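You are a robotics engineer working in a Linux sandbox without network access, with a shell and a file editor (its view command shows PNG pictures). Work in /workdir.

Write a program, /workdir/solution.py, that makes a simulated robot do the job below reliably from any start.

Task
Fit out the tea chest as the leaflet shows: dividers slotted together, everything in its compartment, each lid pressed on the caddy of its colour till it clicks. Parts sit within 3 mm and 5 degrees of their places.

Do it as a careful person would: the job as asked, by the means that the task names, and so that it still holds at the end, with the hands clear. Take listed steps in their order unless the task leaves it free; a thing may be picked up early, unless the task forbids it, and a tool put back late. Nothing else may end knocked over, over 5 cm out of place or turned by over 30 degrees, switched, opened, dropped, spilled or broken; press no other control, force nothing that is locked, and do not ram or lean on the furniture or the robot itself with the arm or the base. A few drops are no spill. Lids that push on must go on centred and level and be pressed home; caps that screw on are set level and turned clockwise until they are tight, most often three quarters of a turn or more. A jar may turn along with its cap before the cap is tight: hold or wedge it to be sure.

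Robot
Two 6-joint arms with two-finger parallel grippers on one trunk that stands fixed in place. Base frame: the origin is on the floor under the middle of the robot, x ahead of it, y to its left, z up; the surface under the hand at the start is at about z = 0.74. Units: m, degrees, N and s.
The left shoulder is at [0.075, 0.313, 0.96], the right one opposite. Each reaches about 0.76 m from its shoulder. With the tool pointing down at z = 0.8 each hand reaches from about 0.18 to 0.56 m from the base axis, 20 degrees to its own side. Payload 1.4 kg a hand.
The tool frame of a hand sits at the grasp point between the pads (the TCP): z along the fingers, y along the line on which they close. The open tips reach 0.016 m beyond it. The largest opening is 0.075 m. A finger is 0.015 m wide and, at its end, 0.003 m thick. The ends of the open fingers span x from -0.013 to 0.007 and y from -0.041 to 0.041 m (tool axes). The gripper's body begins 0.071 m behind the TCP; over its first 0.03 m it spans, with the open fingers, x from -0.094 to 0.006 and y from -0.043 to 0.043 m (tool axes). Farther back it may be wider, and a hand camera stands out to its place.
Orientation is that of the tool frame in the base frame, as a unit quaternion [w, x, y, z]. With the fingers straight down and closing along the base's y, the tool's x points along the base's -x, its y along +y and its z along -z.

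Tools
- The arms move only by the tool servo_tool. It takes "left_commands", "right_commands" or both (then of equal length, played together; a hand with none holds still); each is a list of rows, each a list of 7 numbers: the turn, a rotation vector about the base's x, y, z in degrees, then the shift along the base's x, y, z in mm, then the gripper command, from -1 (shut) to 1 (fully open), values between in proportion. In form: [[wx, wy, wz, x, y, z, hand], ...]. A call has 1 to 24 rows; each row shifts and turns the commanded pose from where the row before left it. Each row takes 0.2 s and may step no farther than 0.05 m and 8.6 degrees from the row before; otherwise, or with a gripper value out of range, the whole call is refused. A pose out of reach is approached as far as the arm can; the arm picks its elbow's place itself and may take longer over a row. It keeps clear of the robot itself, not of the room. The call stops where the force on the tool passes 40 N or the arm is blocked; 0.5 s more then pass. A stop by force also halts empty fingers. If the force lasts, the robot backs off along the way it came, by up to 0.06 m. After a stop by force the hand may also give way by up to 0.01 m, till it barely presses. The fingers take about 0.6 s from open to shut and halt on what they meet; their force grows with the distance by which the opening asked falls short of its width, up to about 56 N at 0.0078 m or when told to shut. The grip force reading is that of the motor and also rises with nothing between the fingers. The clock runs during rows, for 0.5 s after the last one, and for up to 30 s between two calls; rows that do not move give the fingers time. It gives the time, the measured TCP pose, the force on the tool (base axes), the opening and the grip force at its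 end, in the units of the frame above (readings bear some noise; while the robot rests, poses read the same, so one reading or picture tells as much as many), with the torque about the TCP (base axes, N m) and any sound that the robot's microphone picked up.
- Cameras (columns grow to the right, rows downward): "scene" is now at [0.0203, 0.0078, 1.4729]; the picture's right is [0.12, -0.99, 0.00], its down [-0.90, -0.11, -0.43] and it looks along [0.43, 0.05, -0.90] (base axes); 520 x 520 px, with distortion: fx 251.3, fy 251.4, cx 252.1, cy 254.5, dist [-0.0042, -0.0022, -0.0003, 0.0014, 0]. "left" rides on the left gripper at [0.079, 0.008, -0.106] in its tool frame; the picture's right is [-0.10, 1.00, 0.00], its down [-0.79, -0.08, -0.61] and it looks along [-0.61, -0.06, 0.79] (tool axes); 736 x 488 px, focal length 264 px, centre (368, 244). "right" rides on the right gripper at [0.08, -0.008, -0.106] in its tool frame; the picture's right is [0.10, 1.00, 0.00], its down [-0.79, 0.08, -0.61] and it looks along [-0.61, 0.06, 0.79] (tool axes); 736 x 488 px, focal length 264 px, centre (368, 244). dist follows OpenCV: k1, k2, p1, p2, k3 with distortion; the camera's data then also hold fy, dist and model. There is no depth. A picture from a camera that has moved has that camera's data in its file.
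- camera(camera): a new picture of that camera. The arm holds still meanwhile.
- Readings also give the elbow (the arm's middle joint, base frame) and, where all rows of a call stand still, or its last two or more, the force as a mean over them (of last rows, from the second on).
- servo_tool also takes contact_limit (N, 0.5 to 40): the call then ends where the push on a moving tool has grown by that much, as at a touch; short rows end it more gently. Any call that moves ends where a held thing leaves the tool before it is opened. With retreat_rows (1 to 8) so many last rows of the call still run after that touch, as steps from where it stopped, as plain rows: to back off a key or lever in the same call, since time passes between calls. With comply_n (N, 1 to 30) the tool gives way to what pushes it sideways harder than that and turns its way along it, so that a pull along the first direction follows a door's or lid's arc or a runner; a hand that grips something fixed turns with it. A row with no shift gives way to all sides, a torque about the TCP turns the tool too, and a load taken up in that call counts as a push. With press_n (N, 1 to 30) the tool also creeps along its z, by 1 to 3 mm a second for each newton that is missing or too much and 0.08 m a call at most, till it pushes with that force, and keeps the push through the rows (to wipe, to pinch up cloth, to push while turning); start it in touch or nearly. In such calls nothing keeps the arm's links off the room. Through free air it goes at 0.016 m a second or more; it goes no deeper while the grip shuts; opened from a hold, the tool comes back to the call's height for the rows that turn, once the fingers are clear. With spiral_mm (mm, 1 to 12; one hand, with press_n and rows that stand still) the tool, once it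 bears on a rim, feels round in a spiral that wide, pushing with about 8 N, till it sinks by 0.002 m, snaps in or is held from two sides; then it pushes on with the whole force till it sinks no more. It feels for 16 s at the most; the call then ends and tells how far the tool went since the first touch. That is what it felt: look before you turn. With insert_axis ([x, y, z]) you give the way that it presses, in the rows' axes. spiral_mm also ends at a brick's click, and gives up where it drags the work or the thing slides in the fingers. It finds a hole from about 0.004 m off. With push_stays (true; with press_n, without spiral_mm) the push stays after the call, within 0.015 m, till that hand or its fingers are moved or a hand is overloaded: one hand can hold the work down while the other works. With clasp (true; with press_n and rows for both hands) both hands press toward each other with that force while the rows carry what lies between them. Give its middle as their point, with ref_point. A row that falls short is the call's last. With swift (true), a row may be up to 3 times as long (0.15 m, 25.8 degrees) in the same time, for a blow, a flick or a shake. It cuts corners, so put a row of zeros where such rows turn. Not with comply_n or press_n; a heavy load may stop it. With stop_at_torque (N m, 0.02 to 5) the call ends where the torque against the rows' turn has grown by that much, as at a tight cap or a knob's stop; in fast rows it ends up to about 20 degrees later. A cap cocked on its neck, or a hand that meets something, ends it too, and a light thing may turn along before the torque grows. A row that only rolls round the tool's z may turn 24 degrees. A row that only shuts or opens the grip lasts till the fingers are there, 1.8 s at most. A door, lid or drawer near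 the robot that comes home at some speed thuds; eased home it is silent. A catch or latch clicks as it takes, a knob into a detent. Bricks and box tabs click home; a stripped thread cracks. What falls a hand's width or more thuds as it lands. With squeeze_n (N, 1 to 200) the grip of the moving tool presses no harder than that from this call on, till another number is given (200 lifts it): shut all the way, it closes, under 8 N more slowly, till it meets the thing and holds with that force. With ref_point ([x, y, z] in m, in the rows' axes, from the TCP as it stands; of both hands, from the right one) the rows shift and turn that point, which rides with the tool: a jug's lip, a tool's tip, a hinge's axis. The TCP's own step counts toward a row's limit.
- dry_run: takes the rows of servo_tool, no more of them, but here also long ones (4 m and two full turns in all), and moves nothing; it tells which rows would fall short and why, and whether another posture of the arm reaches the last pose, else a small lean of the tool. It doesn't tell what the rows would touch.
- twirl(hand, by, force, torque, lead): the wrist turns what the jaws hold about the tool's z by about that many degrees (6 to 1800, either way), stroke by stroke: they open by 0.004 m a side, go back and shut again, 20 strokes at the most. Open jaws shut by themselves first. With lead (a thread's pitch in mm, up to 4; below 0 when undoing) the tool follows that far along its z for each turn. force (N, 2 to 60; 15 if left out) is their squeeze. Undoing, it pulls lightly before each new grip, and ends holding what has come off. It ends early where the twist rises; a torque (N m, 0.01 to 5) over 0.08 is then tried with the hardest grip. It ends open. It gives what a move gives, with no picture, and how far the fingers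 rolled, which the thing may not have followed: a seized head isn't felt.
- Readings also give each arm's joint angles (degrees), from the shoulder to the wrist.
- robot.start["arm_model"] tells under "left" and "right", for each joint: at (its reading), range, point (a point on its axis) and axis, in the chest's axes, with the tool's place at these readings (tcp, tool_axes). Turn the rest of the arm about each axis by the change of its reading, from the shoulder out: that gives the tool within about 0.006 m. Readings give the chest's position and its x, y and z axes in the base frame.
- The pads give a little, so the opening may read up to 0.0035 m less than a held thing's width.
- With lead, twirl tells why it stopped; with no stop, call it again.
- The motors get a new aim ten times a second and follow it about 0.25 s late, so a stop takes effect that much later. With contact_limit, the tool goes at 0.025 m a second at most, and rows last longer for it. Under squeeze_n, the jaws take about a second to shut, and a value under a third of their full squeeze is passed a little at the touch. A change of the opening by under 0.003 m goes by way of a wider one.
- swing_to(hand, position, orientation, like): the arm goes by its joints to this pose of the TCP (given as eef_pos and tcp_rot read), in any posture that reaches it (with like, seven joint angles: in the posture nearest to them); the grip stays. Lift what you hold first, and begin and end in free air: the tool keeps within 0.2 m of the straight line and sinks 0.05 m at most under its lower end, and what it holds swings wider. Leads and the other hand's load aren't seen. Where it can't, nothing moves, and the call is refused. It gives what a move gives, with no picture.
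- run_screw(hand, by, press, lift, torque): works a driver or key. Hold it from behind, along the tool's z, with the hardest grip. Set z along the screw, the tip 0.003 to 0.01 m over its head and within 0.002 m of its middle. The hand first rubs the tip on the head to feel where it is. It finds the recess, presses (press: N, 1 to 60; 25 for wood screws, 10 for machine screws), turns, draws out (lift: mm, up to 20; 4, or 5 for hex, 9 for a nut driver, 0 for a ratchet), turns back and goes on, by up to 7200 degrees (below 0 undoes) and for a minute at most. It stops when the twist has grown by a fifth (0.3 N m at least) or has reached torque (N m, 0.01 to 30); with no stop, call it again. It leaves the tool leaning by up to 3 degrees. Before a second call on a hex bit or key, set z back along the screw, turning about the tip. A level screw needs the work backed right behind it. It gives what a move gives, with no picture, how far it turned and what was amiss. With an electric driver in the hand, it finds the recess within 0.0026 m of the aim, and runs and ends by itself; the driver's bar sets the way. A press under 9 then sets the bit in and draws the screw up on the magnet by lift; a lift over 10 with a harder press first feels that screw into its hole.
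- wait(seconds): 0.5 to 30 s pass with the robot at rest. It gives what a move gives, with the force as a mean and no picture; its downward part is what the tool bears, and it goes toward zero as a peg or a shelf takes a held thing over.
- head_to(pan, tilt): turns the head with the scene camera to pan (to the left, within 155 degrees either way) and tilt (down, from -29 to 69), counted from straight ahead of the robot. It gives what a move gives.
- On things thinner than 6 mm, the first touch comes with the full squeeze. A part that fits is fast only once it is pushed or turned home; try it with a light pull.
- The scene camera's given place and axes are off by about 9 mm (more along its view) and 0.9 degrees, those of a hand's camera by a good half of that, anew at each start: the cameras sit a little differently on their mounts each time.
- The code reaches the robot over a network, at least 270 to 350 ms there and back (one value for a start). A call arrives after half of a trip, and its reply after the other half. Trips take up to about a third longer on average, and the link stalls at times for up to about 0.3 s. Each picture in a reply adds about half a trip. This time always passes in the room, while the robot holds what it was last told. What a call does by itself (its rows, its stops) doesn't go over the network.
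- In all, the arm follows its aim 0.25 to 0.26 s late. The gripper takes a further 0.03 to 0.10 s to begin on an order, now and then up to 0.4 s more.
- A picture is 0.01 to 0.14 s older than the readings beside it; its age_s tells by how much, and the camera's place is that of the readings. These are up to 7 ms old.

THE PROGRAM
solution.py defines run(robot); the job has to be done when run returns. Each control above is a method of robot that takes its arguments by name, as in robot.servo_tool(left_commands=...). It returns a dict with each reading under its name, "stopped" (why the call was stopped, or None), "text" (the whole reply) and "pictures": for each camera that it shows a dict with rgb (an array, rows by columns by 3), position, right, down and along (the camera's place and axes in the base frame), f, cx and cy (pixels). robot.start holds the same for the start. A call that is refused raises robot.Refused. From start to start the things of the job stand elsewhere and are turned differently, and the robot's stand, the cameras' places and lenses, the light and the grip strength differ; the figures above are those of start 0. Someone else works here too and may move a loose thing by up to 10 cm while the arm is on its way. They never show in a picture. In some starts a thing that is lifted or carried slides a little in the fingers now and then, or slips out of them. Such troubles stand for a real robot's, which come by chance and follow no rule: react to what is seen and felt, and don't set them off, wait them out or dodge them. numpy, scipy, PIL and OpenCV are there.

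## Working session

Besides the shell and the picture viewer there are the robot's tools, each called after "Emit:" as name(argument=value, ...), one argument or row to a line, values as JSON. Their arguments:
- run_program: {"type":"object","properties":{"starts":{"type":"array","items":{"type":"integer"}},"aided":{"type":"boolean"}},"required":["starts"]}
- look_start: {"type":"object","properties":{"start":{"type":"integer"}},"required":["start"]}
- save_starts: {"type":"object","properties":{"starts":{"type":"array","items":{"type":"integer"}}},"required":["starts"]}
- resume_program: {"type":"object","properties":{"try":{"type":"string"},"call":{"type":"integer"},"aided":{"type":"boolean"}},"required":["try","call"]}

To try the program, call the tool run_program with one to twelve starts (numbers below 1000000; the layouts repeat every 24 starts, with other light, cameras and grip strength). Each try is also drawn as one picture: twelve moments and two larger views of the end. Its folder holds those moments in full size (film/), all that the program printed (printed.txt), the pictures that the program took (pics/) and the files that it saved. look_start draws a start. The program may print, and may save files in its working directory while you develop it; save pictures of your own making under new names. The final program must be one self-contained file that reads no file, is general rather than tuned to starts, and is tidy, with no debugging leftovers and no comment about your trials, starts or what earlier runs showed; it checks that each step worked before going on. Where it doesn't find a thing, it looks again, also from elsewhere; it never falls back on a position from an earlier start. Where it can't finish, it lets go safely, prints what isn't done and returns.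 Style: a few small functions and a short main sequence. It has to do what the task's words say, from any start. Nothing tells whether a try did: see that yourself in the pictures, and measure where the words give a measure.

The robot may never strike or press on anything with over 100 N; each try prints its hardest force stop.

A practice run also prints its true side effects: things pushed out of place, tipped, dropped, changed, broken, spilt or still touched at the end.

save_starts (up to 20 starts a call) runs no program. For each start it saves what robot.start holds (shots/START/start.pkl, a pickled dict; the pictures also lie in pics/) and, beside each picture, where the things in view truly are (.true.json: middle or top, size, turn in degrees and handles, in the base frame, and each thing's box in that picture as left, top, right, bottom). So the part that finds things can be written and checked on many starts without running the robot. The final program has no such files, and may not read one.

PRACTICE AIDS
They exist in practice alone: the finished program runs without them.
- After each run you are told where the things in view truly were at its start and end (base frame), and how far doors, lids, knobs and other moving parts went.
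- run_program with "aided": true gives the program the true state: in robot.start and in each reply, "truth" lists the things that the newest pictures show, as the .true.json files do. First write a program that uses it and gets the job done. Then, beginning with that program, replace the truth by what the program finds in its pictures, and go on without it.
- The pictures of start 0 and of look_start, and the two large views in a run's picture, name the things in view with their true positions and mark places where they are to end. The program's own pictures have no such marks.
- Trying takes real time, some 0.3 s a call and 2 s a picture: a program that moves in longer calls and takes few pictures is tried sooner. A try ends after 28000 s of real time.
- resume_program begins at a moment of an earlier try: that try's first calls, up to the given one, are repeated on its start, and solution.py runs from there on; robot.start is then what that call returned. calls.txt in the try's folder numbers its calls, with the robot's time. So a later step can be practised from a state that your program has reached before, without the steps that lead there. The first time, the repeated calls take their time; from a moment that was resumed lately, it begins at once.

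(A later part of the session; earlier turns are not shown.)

View /workdir/v/a.png

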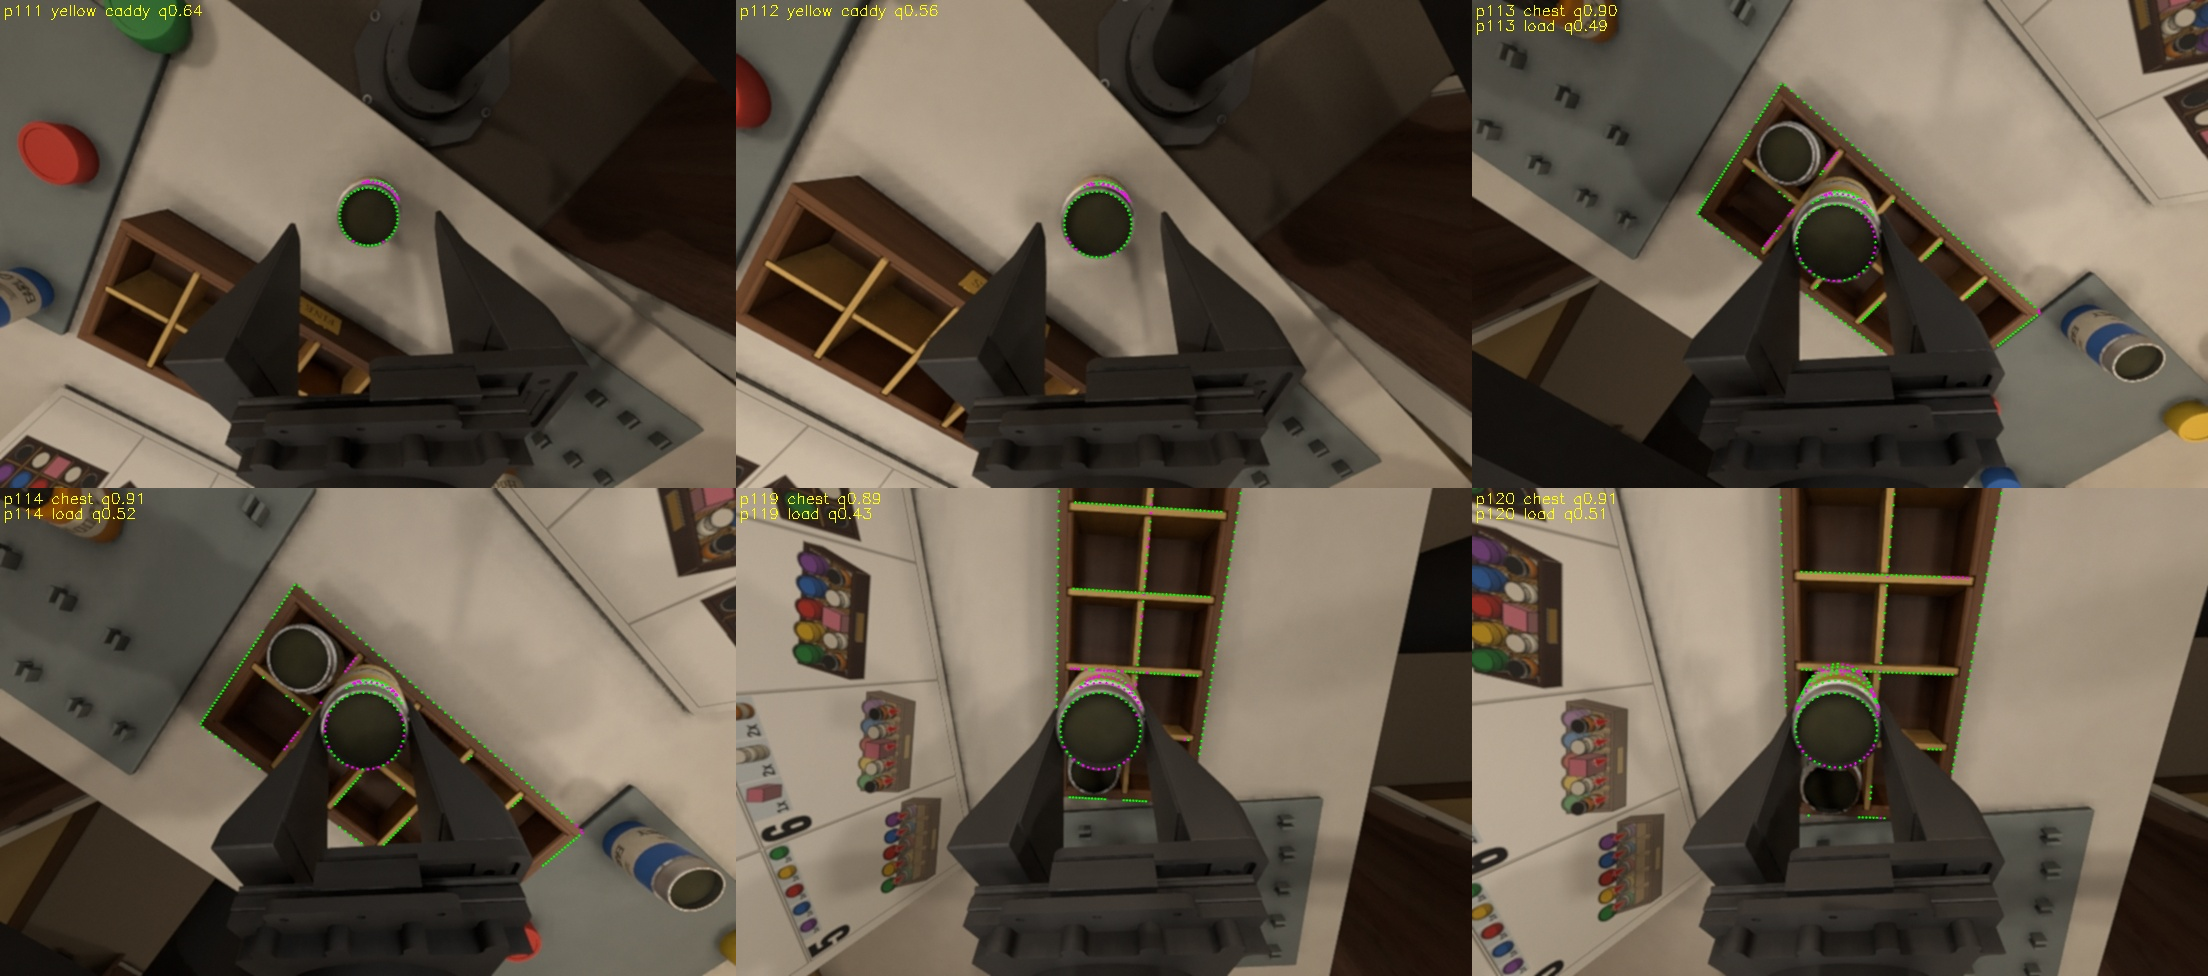

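```bash
cd /workdir; ls; wc -l src/*; cat src/a_geometry.py src/b_shapes.py src/c_vision.py
```

```text
__pycache__
cal.py
cal2.py
cal3.py
cal4.py
cal5.py
cams.pkl
crop.py
data.py
dev.py
e1.py
e2.py
e3.py
e4.py
ed.py
ev.py
fit0.py
fit2.pkl
kin.py
lagdata.py
layouts.pkl
lg.sh
lib0.py
lids.pkl
m1.py
m2.py
m3.py
m_drag.py
mk.sh
mock.py
mock2.py
old
pics
prof.py
rp.py
rq.py
runs
sh.py
sheet.py
shots
slips.py
solution.py
src
start0
t1.py
t2.py
t3.py
t4.py
t5.py
t6.py
t7.py
t7all.sh
t8.py
t9.py
ta.py
tb.py
tc.py
td.py
te.py
tf.py
tg.py
th.py
ti.py
tj.py
tk.py
tl.py
tl2.py
tm.py
tm2.py
tn.py
tn2.py
to.py
to2.py
to3.py
tp.py
tq.py
v
zdev.py
  168 src/a_geometry.py
  180 src/b_shapes.py
  306 src/c_vision.py
  260 src/d_arm.py
  152 src/e_survey.py
  170 src/f_detect.py
  121 src/g_plan.py
  246 src/h_bench.py
  212 src/i_skills.py
  104 src/z_main.py
 1919 total
"""Fits out the tea chest: dividers, caddies, lids, then the jars and the carton.

Lengths are in mm, angles in degrees, and a pose is a 4 x 4 matrix in the base frame.
The arms' readings are only roughly true, so each arm is first calibrated against the
chest, and every grasp and placement is then aimed from pictures of the hand cameras.
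"""
import contextlib
import copy
import itertools

import cv2
import numpy as np
from scipy.optimize import least_squares
from scipy.spatial.transform import Rotation

cv2.setNumThreads(1)
X, Y, Z = 0, 1, 2
RANDOM = np.random.default_rng(1)


class Setback(Exception):
    """A step did not work out and has to be planned anew."""


# ---------------------------------------------------------------- geometry

def shift(x=0., y=0., z=0.):
    poses = np.tile(np.eye(4), np.broadcast(x, y, z).shape + (1, 1))
    poses[..., X, 3], poses[..., Y, 3], poses[..., Z, 3] = x, y, z
    return poses


def turn(axis, angle):
    angle = np.radians(angle)
    a, b = (axis + 1) % 3, (axis + 2) % 3
    poses = np.tile(np.eye(4), angle.shape + (1, 1))
    poses[..., a, a] = poses[..., b, b] = np.cos(angle)
    poses[..., b, a], poses[..., a, b] = np.sin(angle), -np.sin(angle)
    return poses


def twist(vector):
    """The pose(s) of a shift and a rotation vector, given as six numbers."""
    vector = np.array(vector, float)
    poses = shift(*vector[..., :3].T)
    poses[..., :3, :3] = Rotation.from_rotvec(vector[..., 3:], degrees=True).as_matrix()
    return poses


def untwist(pose):
    rotation = Rotation.from_matrix(pose[..., :3, :3]).as_rotvec(degrees=True)
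    return np.concatenate([pose[..., :3, 3], rotation], -1)


def inv(pose):
    return np.linalg.inv(pose)


def norm(vectors):
    return np.sqrt(np.einsum("...i,...i", vectors, vectors))


def unit(vectors):
    return vectors / np.maximum(norm(vectors), 1e-9)[..., None]


def place_of(pose):
    return pose[..., :3, 3]


def rotate(pose, vectors):
    return vectors @ np.swapaxes(pose[..., :3, :3], -1, -2)


def apply(pose, points):
    """Points in the frame of one pose, or of each of many, as seen from outside."""
    return rotate(pose, points) + (pose[..., None, :3, 3] if pose.ndim > 2 else pose[:3, 3])


def step_between(a, b):
    """The shift and the rotation vector, in base axes, that lead from pose a to pose b."""
    return np.concatenate([place_of(b) - place_of(a), untwist(b @ inv(a))[..., 3:]], -1)


def stepped(pose, step):
    return shift(*(place_of(pose) + step[:3])) @ twist([0, 0, 0, *step[3:]]) \
        @ shift(*-place_of(pose)) @ pose


def heading_of(pose):
    return np.degrees(np.arctan2(pose[..., Y, X], pose[..., X, X]))


def lean_of(pose):
    return np.degrees(np.arccos(np.clip(pose[..., Z, Z], -1, 1)))


def grid(*axes):
    """All combinations of the values, as one flat array for each axis."""
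    return [values.ravel() for values in np.meshgrid(*axes, indexing="ij")]


def pointing(heading, tilt):
    """The tool's attitude with the fingers tilted from straight down toward a heading."""
    return turn(Z, heading) @ turn(Y, 180. - np.asarray(tilt))


# ---------------------------------------------------------------- kinematics

LOWEST = np.array([-148., -88, 2, -88, 2, -118])
HIGHEST = np.array([173., 118, 175, 88, 178, 118])
UPPER_ARM, FOREARM, WRIST = 264., np.hypot(60, 245), 74.
ELBOW_BEND = np.degrees(np.arctan2(60, 245))
HAND = (44., 0., 166.3)


def shoulder(side):
    return np.array([60., 300. * side, 960.])


def elbow(side, joints):
    q = np.moveaxis(joints, -1, 0)
    return (shift(*shoulder(side)) @ turn(Z, -side * q[0]) @ shift(x=20)
            @ turn(Y, q[1]) @ shift(z=UPPER_ARM) @ turn(Y, q[2]))


def forward(side, joints):
    q = np.moveaxis(joints, -1, 0)
    return (elbow(side, joints) @ shift(-60, 0, 245) @ turn(Y, q[3]) @ shift(z=WRIST)
            @ turn(X, -side * q[4]) @ turn(Y, q[5]) @ turn(X, 90. * side) @ shift(*HAND))


def skeleton(side, joints):
    """Points inside the forearm and the hand."""
    forearm = np.array([(0., 0, 0)] + [(-60, 0, z) for z in (60, 120, 180, 245)])
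    hand = np.array([(-44., 0, -210), (-44, 0, -166), (-44, 0, -125), (60, 0, -112),
                     (-60, 0, -80), (-20, 0, -70), (-5, 0, -15)])
    return np.concatenate([apply(elbow(side, joints), forearm), apply(forward(side, joints), hand)], -2)


def arm_gap(side, joints, other_joints):
    """How near an arm comes to the other one, in each of its postures."""
    return norm(skeleton(side, joints)[..., None, :] - skeleton(-side, other_joints)).min((-1, -2))


def inverse(side, tool):
    """Joint angles for the tool pose(s), and by how many mm the arm could stretch farther."""
    wrist = place_of(tool @ inv(shift(*HAND))) - shoulder(side)
    bearing = np.degrees(np.arctan2(wrist[..., Y], wrist[..., X]))
    m = turn(Z, -bearing) @ tool @ turn(X, -90. * side)
    pitch = np.arctan2(-side * m[..., 0, 1], -side * m[..., 2, 1]) % (2 * np.pi)
    swing = np.arccos(np.clip(m[..., 1, 1], -1, 1))
    roll = np.arctan2(-side * m[..., 1, 0], side * m[..., 1, 2])
    out = norm(wrist[..., :2]) - 20 - WRIST * np.sin(pitch)
    up = wrist[..., Z] - WRIST * np.cos(pitch)
    span = np.hypot(out, up)
    cosine = (span ** 2 - UPPER_ARM ** 2 - FOREARM ** 2) / (2 * UPPER_ARM * FOREARM)
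    bend = np.arccos(np.clip(cosine, -1, 1))
    lift = np.arctan2(out, up) - np.arctan2(FOREARM * np.sin(bend),
                                            UPPER_ARM + FOREARM * np.cos(bend))
    bend += np.radians(ELBOW_BEND)
    rest = np.degrees([lift, bend, pitch - lift - bend, swing, roll])
    return np.stack([-side * bearing, *rest], -1), UPPER_ARM + FOREARM - span


def jacobian(side, joints):
    """The tool's shift and turn for one degree of each joint, as columns."""
    return step_between(forward(side, joints), forward(side, joints + .01 * np.eye(6))).T / .01


# ---------------------------------------------------------------- shapes

# Colours as hue, its spread, and the ranges of saturation and of brightness (table = 1).
COLOURS = {
    "brown": (25, 9, (.17, .8), (.04, .85)), "wood": (44, 6, (.35, 1.15), (.15, 1.6)),
    "green": (136, 22, (.3, 9), (.08, 9)), "yellow": (55, 7, (.85, 9), (.15, 9)),
    "red": (4, 9, (.55, 9), (.15, 9)), "blue": (211, 16, (.35, 9), (.08, 9)),
    "purple": (280, 18, (.25, 9), (.08, 9)), "pink": (-24, 13, (.2, .75), (.2, 9)),
    "amber": (41, 7, (.95, 9), (.15, 9)), "dark": (0, 999, (-1, .6), (-1, .33)),
    "white": (0, 999, (-1, .2), (.4, 9)), "honey": (39, 6, (.5, 9), (.15, 9)),
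    "grey": (0, 999, (-1, .45), (-1, .52)),
}
EDGE_STEP = 3.
CIRCLE = turn(Z, np.arange(0, 360, 8))[:, :3, X]


def samples(points, along, outward, colour):
    """Edge samples as rows: point, direction, the side facing out, and the colour inside."""
    rows = np.empty((len(points), 10))
    rows[:, :3], rows[:, 3:6], rows[:, 6:9] = points, along, outward
    rows[:, 9] = list(COLOURS).index(colour) if colour else -1
    return [rows]


def line(start, end, outward, colour=None, step=EDGE_STEP):
    span = np.subtract(end, start)
    count = int(np.clip(norm(span) / step, 2, 50))
    return samples(start + np.outer((np.arange(count) + .5) / count, span), unit(span), outward, colour)


def box_edges(eye, low, high, colour):
    """The edges of a box that show from the eye; those of its outline bear its colour."""
    corners, edges = np.array([low, high], float), []
    for along, i, j in itertools.product(range(3), (0, 1), (0, 1)):
        a, b = (along + 1) % 3, (along + 2) % 3
        ends, outward = corners.copy(), np.zeros(3)
        ends[:, a], ends[:, b] = corners[i, a], corners[j, b]
        outward[a], outward[b] = 2 * i - 1, 2 * j - 1
        ray = eye - ends.mean(0)
        widths = (ray * outward)[[a, b]] * (corners[1] - corners[0])[[b, a]] / (ray @ ray)
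        if widths.min() > .012:
            edges += line(*ends, outward, step=2 * EDGE_STEP)
        elif widths.max() > 0 > widths.min():
            edges += line(*ends, outward, colour)
    return edges


def rim_edges(eye, radius, height, up, colour, cap=None, flat=True):
    """The circle that ends a cylinder at its top (up = 1) or foot; if flat, an end face shows."""
    points, along = CIRCLE * radius + [0, 0, height], np.cross([0, 0, 1], CIRCLE)
    near = np.sum((eye - points) * CIRCLE, 1) > 0
    if not flat or (eye[Z] - height) * up <= 0:
        return samples(points[near], along[near], (0, 0, up), colour)
    return (samples(points[near], along[near], CIRCLE[near], None if cap == colour else cap)
            + samples(points[~near], along[~near], CIRCLE[~near], cap))


def wall_edges(eye, radius, low, high, colour):
    """The two straight outlines of a cylinder."""
    if norm(eye[:2]) < 1.2 * radius:
        return []
    edges, spread = [], np.arccos(radius / norm(eye[:2]))
    for angle in np.arctan2(eye[Y], eye[X]) + np.array([spread, -spread]):
        radial = np.array([np.cos(angle), np.sin(angle), 0])
        edges += line(radial * radius + [0, 0, low], radial * radius + [0, 0, high], radial, colour)
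    return edges


def chest_edges(eye, colour):
    edges = box_edges(eye, (-64.85, -149, 0), (64.85, 149, 45.2), colour)
    if -65 - eye[X] > .25 * norm(eye) ** 2 / 200:
        corners = np.array([(-65.6, y, z) for y, z in ((-40, 11.6), (40, 11.6), (40, 34.7), (-40, 34.7))])
        for start, end in zip(corners, np.roll(corners, 1, 0)):
            edges += line(start, end, (start + end) / 2 - corners.mean(0), "wood")
    return edges


def long_edges(eye, colour):
    return box_edges(eye, (-141.5, -2, 0), (141.5, 2, 38), colour)


def short_edges(eye, colour):
    return box_edges(eye, (-57.5, -2, 0), (57.5, 2, 38), colour)


def carton_edges(eye, colour):
    return box_edges(eye, (-23.3, -23.3, 0), (23.3, 23.3, 57.8), colour)


def lid_edges(eye, colour):
    return (wall_edges(eye, 23.75, 0, 15, colour) + rim_edges(eye, 23.7, -.6, -1, colour, colour)
            + rim_edges(eye, 23.15, 15.3, 1, colour, colour))


def tin_edges(eye, colour):
    """A caddy's body, with the label round its waist."""
    return (rim_edges(eye, 22.9, 1.2, -1, colour) + wall_edges(eye, 23, 1, 10, colour)
            + rim_edges(eye, 23, 11.65, 1, colour, flat=False) + wall_edges(eye, 23, 12, 33, None)
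            + rim_edges(eye, 23, 33.45, -1, colour, flat=False) + wall_edges(eye, 23, 34, 48, colour))


def caddy_edges(eye, colour):
    return (tin_edges(eye, colour) + rim_edges(eye, 23, 48.8, 1, colour, flat=False)
            + wall_edges(eye, 21.5, 50, 58, None) + rim_edges(eye, 19.65, 59.5, 1, None, "dark"))


def closed_caddy_edges(eye, colour):
    return (tin_edges(eye, colour) + wall_edges(eye, 23.75, 50, 65, colour)
            + rim_edges(eye, 23.15, 65.3, 1, colour, colour))


def jar_edges(eye, colour):
    body, cap, top, label, radius, crown = colour, colour, colour, [], 20.35, (19.85, 57.1)
    if colour == "amber":
        body, cap, top, radius, crown = "honey", "dark", "grey", 20, (19.35, 57.4)
        label = rim_edges(eye, 21.2, 11.9, 1, body, flat=False) + rim_edges(eye, 21.2, 30.2, -1, body, flat=False)
    return (rim_edges(eye, 21, 1.2, -1, body, body) + wall_edges(eye, 21.2, 1, 11, body) + label
            + wall_edges(eye, 21.2, 12, 30, None) + wall_edges(eye, 21.2, 31, 41, body)
            + rim_edges(eye, radius, 45.3, -1, cap, flat=False) + wall_edges(eye, radius, 46, 56, cap)
            + rim_edges(eye, *crown, 1, top, top))


# Each kind's edges, its size, and whether it is round. Its origin is the middle of its foot.
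KINDS = {
    "chest": (chest_edges, (130, 298, 45), False),
    "long divider": (long_edges, (283, 4, 38), False),
    "short divider": (short_edges, (115, 4, 38), False),
    "carton": (carton_edges, (47, 47, 58), False),
    "caddy": (caddy_edges, (46, 46, 60), True),
    "lid": (lid_edges, (48, 48, 16), True),
    "closed caddy": (closed_caddy_edges, (48, 48, 66), True),
    "jar": (jar_edges, (42, 42, 58), True),
}

# A finger's cross-sections: place along the tool's z, back edge along x, thickness.
FINGER = np.array([(16, -3, 2.9), (0, -17, 5.7), (-10.6, -28, 7.6), (-36, -53, 18.3),
                   (-46.5, -71, 22.6), (-58, -94, 23.5), (-70, -94, 24)])
FINGER_FRONT = 6.9
FULL_OPENING = 75.


def finger_sections(opening):
    """The corners of both fingers' cross-sections, as [finger, section, corner, xyz]."""
    return np.array([[[(x, side * (opening / 2 + y), z)
                       for x in (FINGER_FRONT, back) for y in (0, thickness)]
                      for z, back, thickness in FINGER] for side in (-1, 1)])


def finger_edges(opening):
    """The fingers' outlines as their own camera sees them."""
    edges = []
    for side, finger in zip((-1, 1), finger_sections(opening)):
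        edges += line(finger[0, 1], finger[2, 1], (0, side, 0), "dark", 2)
        edges += line(finger[2, 1], finger[4, 1], (0, side, 0), "dark")
        edges += line((-14.5, side * opening / 2, 3), (-46, side * (opening / 2 + 2.2), -28),
                      (0, -side, 0), "dark")
    return edges


def hand_points(opening):
    """Points on the fingers, the gripper's body, the wrist and the camera, in the tool frame."""
    sections = finger_sections(opening)
    tips = [sections[:, 0] + share * (sections[:, 1] - sections[:, 0]) for share in (.3, .6)]
    sections = np.concatenate([np.stack(tips, 1), sections, (sections[:, 2:3] + sections[:, 3:4]) / 2], 1)
    middles = (sections[:, :, :2] + sections[:, :, 2:]) / 2
    body = grid((-94, -44, 7), (-44, 0, 44), (-71, -100))
    wrist = grid((-76, -12), (-32, 32), (-150, -200))
    camera = grid((66, 94), (-22, 22), (-98, -128))
    return np.vstack([sections.reshape(-1, 3), middles.reshape(-1, 3), *map(np.transpose, (body, wrist, camera))])


def hand_solids(tool, opening):
    """Boxes that hold a hand, to tell what it hides and where another hand cannot go."""
    boxes = [((-44, 0, -86), (51, 45, 17)), ((-44, 0, -170), (34, 34, 70)), ((45, 0, -116), (50, 22, 18))]
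    for (tip, _, _), (root, back, thickness) in zip(FINGER[:-1], FINGER[1:]):
        boxes += [(((FINGER_FRONT + back) / 2, side * (opening + thickness) / 2, (tip + root) / 2),
                   ((FINGER_FRONT - back) / 2, thickness / 2, (tip - root) / 2)) for side in (-1, 1)]
< truncated lines 438-466 >
...nd the middles of the box's long edges."""
        return apply(self.pose if pose is None else pose, np.transpose(grid((-.5, 0, .5), (-.5, .5), (0, 1))) * self.size)

    def bottom(self, pose):
        """The height of its lowest point."""
        half, up = self.size / 2, abs(pose[Z, :3])
        depth = half[Z] * up[Z] + half[X] * norm(up[:2]) if self.round else half @ up
        return self.middle(pose)[Z, 3] - depth

    def solids(self, pose=None):
        """The boxes or cylinders it is made of: middle pose, half size, whether round."""
        middle = self.middle(pose)
        if self.kind != "chest":
            return [(middle, self.size / 2, self.round)]
        walls = [((x, 0, 0), (5.5, 149, 22.5)) for x in (-59.5, 59.5)]
        walls += [((0, y, 0), (65, 5.5, 22.5)) for y in (-143.5, 143.5)]
        return [(middle @ shift(*at), np.array(half), False) for at, half in walls]


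def hidden(eye, points, solids):
    """Which points one of the solids hides from the eye; one that holds the eye does not."""
    if not solids:
        return np.zeros(len(points), bool)
    middles, halves, is_round = map(np.array, zip(*solids))
    local = apply(inv(middles), eye[None])[:, 0]
    inward = inv(middles @ turn(Z, is_round * np.degrees(np.arctan2(local[:, Y], local[:, X]))))
    origin = np.moveaxis(apply(inward, points), -1, 0)
    ray = np.moveaxis(apply(inward, eye[None]), -1, 0) - origin + 1e-6
    centre, half = -origin / ray, halves.T[..., None] / abs(ray)
    first, last = (centre - half).max(0), (centre + half).min(0)
    return ((np.maximum(first, 1.5 / norm(points - eye)) < last) & (last < 1)).any(0)


def ramp(values, low, high):
    return np.clip((values - low) / (high - low), 0, 1)


class View:
    """A picture with its camera's pose; colours are counted relative to the table's white."""

    def __init__(self, picture, pose, white):
        self.pose, self.focal = pose, picture["f"]
        self.centre = np.array([picture["cx"], picture["cy"]]) - .5
        self.rgb, self.white = picture["rgb"], white
        self.covered = np.zeros(self.rgb.shape[:2], np.uint8)
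        self.maps, self.sketches = None, {}

    def patch(self, pixels=((0, 0), (9999, 9999)), margin=0):
        """The part of the picture around the pixels. Only a patch keeps maps, which are large."""
        if self.maps is not None:
            return self
        size = np.array(self.covered.shape[::-1])
        left, top = corner = np.clip(np.min(pixels, 0) - margin, 0, size - 8).astype(int)
        right, bottom = np.clip(np.max(pixels, 0) + margin, corner + 8, size).astype(int)
        patch = copy.copy(self)
        patch.rgb, patch.covered = self.rgb[top:bottom, left:right], self.covered[top:bottom, left:right]
        patch.centre, patch.maps = self.centre - corner, {}
        return patch

    def glimpse(self, name, points):
        """The named map at the points, read from a small blurred copy."""
        if not self.sketches:
            patch = self.patch()
            self.sketches = {key: patch.map(key, 3)[::4, ::4].copy() for key in (*COLOURS, "curls")}
        return self.sample(self.sketches[name], self.project(points) / 4)

    def project(self, points, poses=np.eye(4)):
        """The pixels of the points, which are given in the frame of a pose or of each of many."""
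        seen = (inv(self.pose) @ poses).astype(np.float32)
        x, y, z = np.moveaxis(seen[..., :3, :3] @ np.float32(points).T + seen[..., :3, 3:], -2, 0)
        scale = self.focal / np.maximum(z, 1)
        return np.stack([np.clip(along * scale + np.float32(centre), -2000, 3000)
                         for along, centre in zip((x, y), self.centre)], -1)

    def cast(self, pixels, height):
        """Where the rays through the pixels meet a level plane."""
        flat = (np.asarray(pixels) - self.centre) / self.focal
        rays = rotate(self.pose, np.concatenate([flat, np.ones_like(flat[..., :1])], -1))
        run = (height - self.pose[Z, 3]) / np.minimum(rays[..., 2:], -1e-3)
        return place_of(self.pose) + rays * run

    @staticmethod
    def sample(image, pixels, outside=0.):
        where = pixels.reshape(-1, pixels.shape[-2], 2).astype(np.float32)
        values = cv2.remap(image, where, None, cv2.INTER_LINEAR, borderValue=(outside,) * 4)
        return values.reshape(pixels.shape[:-1] + image.shape[2:])

    def shows(self, pixels):
        return self.sample(self.covered, pixels, 255) == 0

    def cover(self, tool, opening, margin=5):
        """Marks the pixels that the camera's own hand takes up."""
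        sections = finger_sections(opening)
        parts = [finger[k:k + 2].reshape(-1, 3) for finger in sections for k in range(len(FINGER) - 1)]
        parts.append(np.transpose(grid((-94, 6), (-44, 44), (-63, -125))))
        mask = np.zeros(self.covered.shape, np.uint8)
        for corners in parts:
            pixels = np.round(self.project(corners, tool)).astype(np.int32)
            cv2.fillConvexPoly(mask, cv2.convexHull(pixels), 255)
        self.covered = cv2.dilate(mask, np.ones((margin, margin), np.uint8))

    def uncovered(self):
        view = copy.copy(self)
        view.covered = np.zeros_like(self.covered)
        return view

    def map(self, name, blur=0):
        """How much each pixel has the named colour, or else the picture's edges or curls."""
        if (name, blur) not in self.maps:
            if blur:
                result = cv2.GaussianBlur(self.map(name), (0, 0), blur)
            else:
                result = self.colour_map(*COLOURS[name]) if name in COLOURS else getattr(self, name)()
                result[self.covered > 0] *= name == "smooth"
            self.maps[name, blur] = result
        return self.maps[name, blur]

    def smooth(self):
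        return cv2.GaussianBlur(self.rgb / np.float32(self.white), (0, 0), .7)

    def edges(self):
        """The direction of each pixel's edge, as the cosine and sine of twice its angle."""
        smooth = np.log(cv2.GaussianBlur(self.map("smooth"), (0, 0), .6) + .06)
        gx, gy = (cv2.Sobel(smooth, -1, *order, scale=1 / 8) for order in ((1, 0), (0, 1)))
        xx, yy, xy = (cv2.transform(a * b, np.ones((1, 3))) for a, b in ((gx, gx), (gy, gy), (gx, gy)))
        return np.dstack([xx - yy, 2 * xy]) / (xx + yy + 6e-4)[..., None]

    def curls(self):
        """Where white things have edges that run in many directions."""
        busy = cv2.GaussianBlur(norm(self.map("edges")), (0, 0), 6) - norm(self.map("edges", 6))
        return 3 * busy * self.map("white", 6) ** 2

    def colour_map(self, hue, spread, saturation, brightness):
        if "hue" not in self.maps:
            red, green, blue = cv2.split(np.log(self.map("smooth") + .04))
            strength, angle = cv2.cartToPolar(red - (green + blue) / 2, (green - blue) * .866)
            self.maps["hue"] = np.degrees(angle), strength, np.exp(cv2.max(red, cv2.max(green, blue))) - .04
        angle, strength, value = self.maps["hue"]
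        off = np.abs(angle - hue % 360)
        result = ramp(np.minimum(off, 360 - off), 2 * spread, spread)
        for measure, (low, high) in ((strength, saturation), (value, brightness)):
            result *= ramp(measure, low - .2 * abs(low), low + .2 * abs(low)) * ramp(measure, 1.2 * high, .8 * high)
        return result


class Outline:
    """The edge samples of a shape at a pose, without those that solids hide from the camera."""

    def __init__(self, view, edges_of, pose, solids=()):
        eye = apply(inv(pose), place_of(view.pose))
        points, along, outward, colours = np.split(np.vstack(edges_of(eye)), [3, 6, 9], 1)
        across = unit(np.cross(along, points - eye))
        across *= np.where(np.sum(across * outward, 1) < 0, -1, 1)[:, None]
        keep = ~hidden(place_of(view.pose), apply(pose, points), solids)
        keep &= norm(np.cross(along, unit(points - eye))) > .25
        self.total, self.points, self.colours = len(points), points[keep], colours[keep, 0]
        self.across = (across * norm(points - eye)[:, None] / view.focal)[keep]

    def thin(self, count):
        step = len(self.points) // count + 1
        self.points, self.colours, self.across = self.points[::step], self.colours[::step], self.across[::step]
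        self.total /= step

    def groups(self):
        return [(name, self.colours == k) for k, name in enumerate(COLOURS) if k in self.colours]

    def rough_score(self, view, poses, blur):
        """How well the blurred picture bears out each of many poses."""
        inner, outer = (view.project(self.points + side * blur * self.across, poses)
                        for side in (-1, 1))
        nx, ny = np.moveaxis(outer - inner, -1, 0)
        edge = view.sample(view.map("edges", blur * .6), (inner + outer) / 2)
        score = ((edge[..., 0] * (nx * nx - ny * ny) + edge[..., 1] * 2 * nx * ny) / (nx * nx + ny * ny + 1e-6)).sum(-1)
        for colour, group in self.groups():
            image = view.map(colour, blur * .6)
            contrast = view.sample(image, inner[:, group]) - view.sample(image, outer[:, group])
            score += contrast.sum(-1) * (.3 if colour in ("white", "grey", "dark") else 1.5)
        return score / self.total

    def match(self, view, pose, reach):
        """Looks across each sample for an edge. Gives its normal, offset, weight and colour."""
        pixels = view.project(self.points, pose)
        normals = unit(view.project(self.points + self.across, pose) - pixels)
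        offsets = np.arange(-reach - 1, reach + 1.1, .5)
        track = pixels[:, None] + normals[:, None] * offsets[:, None]
        aside = normals[:, None, ::-1] * [-1.2, 1.2]
        strips = np.array([view.sample(view.map("smooth"), track + k * aside) for k in (-1, 0, 1)])
        profile = strips.mean(0)
        slope = norm(profile[:, 2:] - profile[:, :-2])
        slant = norm(strips[2] - strips[0])[:, 2:-2] / 2.4
        left, here, right = slope[:, :-2], slope[:, 1:-1], slope[:, 2:]
        strength = here / (profile[:, 2:-2].mean(-1) + .15)
        merit = (here >= left) * (here > right) * (here > 2 * slant) * ramp(strength, .012, .03)
        merit *= strength / (strength + .1) * np.exp(-.5 * (offsets[2:-2] / reach) ** 2)
        tint = np.full(len(pixels), np.nan)
        for colour, group in self.groups():
            inner, outer = (view.sample(view.map(colour), track[group, 2:-2] + k * normals[group, None])
                            for k in (-2, 2))
            merit[group] *= .6 / reach + np.clip(inner - outer, 0, 1)
            tint[group] = inner[:, inner.shape[1] // 2]
        at = np.arange(len(pixels)), merit.argmax(1)
        bulge = np.maximum(2 * here[at] - left[at] - right[at], 1e-6)
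        offset = offsets[2:-2][at[1]] + .25 * (right[at] - left[at]) / bulge
        clear = view.shows(track)
        middle = len(offsets) // 2
        shown = clear[:, middle - 4:middle + 5].all(1)
        weight = shown * clear[at[0], at[1] + 2] * (merit[at] > 0) * np.maximum(ramp(strength[at], 0, .08), .3)
        if reach > 4:
            weight *= np.where(np.isnan(tint), .1, ramp(merit[at], 0, .3))
        return pixels, normals, np.where(weight > 0, offset, 0), weight, shown, tint


class Fit:
    """Fits a shape's edges to a picture.

    The shape may shift and turn about the pivot by about the given spread: six numbers, or
    the spread that an earlier fit has left.
    The result has the pose, the share of the samples that show, the share of these that
    lie on an edge (support) and have their colour (tint), and the remaining spread.
    """

    def __init__(self, view, edges_of, start, pivot, spread, solids=()):
        self.edges_of, self.solids = edges_of, solids
        self.pivot, self.lever = pivot, inv(pivot) @ start
        self.prior = np.diag(spread) if np.ndim(spread) == 1 else spread
        self.pose, self.offset, self.spread = start, np.zeros(6), self.prior
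        self.shown = self.support = self.tint = self.quality = 0.
        outline = Outline(view, edges_of, start, solids)
        if len(outline.points) < 8:
            return
        pixels = view.project(outline.points, start)
        swing = view.project(outline.points, self.pose_at(self.prior)) - pixels
        swing = np.median(norm(swing), 1).max()
        self.view = view.patch(pixels, 25 + 2.5 * swing)
        self.search(outline, swing)
        for reach in (20, 14, 8, 4, 3, 2, 2):
            if reach <= max(4, min(1.5 * swing, np.linalg.eigvalsh(np.cov(pixels.T))[0] ** .5 / 2)):
                self.refine(reach)

    def pose_at(self, offsets):
        return self.pivot @ twist(offsets) @ self.lever

    def found(self):
        """Whether the shape shows where it was expected to be."""
        return self.shown > .1 and self.support > np.interp(self.tint, (.05, .2, .6), (.7, .48, .4))

    def search(self, outline, swing):
        outline.thin(70)
        random, best = np.random.default_rng(0), np.zeros((1, 6))
        for count, width in ((800, 1.2), (350, .3), (200, .12)):
            offsets = best[np.arange(count) % len(best)] + random.normal(size=(count, 6)) @ self.prior * width
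            offsets = np.vstack([best, offsets])
            blur = 6 if swing * width > 18 else 3 if swing * width > 5 else 1.5
            score = outline.rough_score(self.view, self.pose_at(offsets), blur)
            best = offsets[np.argsort(.004 * norm(offsets @ inv(self.prior)) ** 2 - score)[:10]]
        self.offset, self.pose = best[0], self.pose_at(best[0])

    def refine(self, reach):
        outline = Outline(self.view, self.edges_of, self.pose, self.solids)
        if len(outline.points) < 8:
            return
        pixels, normals, found, weight, shown, tint = outline.match(self.view, self.pose, reach)
        stiffness = inv(self.prior.T @ self.prior)
        for _ in range(4):
            poses = self.pose_at(self.offset + .1 * np.eye(7, 6))
            moved = np.sum((self.view.project(outline.points, poses) - pixels) * normals, -1)
            miss, slopes = found - moved[6], (moved[:6] - moved[6]) / .1
            trust = weight / (1 + (miss / (reach * .2)) ** 2) / (reach * .3) ** 2
            information = (slopes * trust) @ slopes.T + stiffness
            pull = slopes @ (trust * miss) - stiffness @ self.offset
            self.offset = self.offset + np.linalg.solve(information, pull)
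        self.pose = self.pose_at(self.offset)
        self.spread = np.linalg.cholesky(inv(information) + np.diag([.1] * 3 + [.01] * 3)).T
        self.shown = shown.sum() / outline.total
        self.support = np.sum((weight > 0) & (abs(miss) < .8)) / max(shown.sum(), 12)
        tint = tint[shown & ~np.isnan(tint)]
        self.tint = tint.sum() / max(len(tint), 4)
        self.quality = self.support * (.3 + .7 * ramp(self.tint, .1, .6))
        self.debug = (pixels - self.view.centre, normals, found, weight, shown, miss)
```

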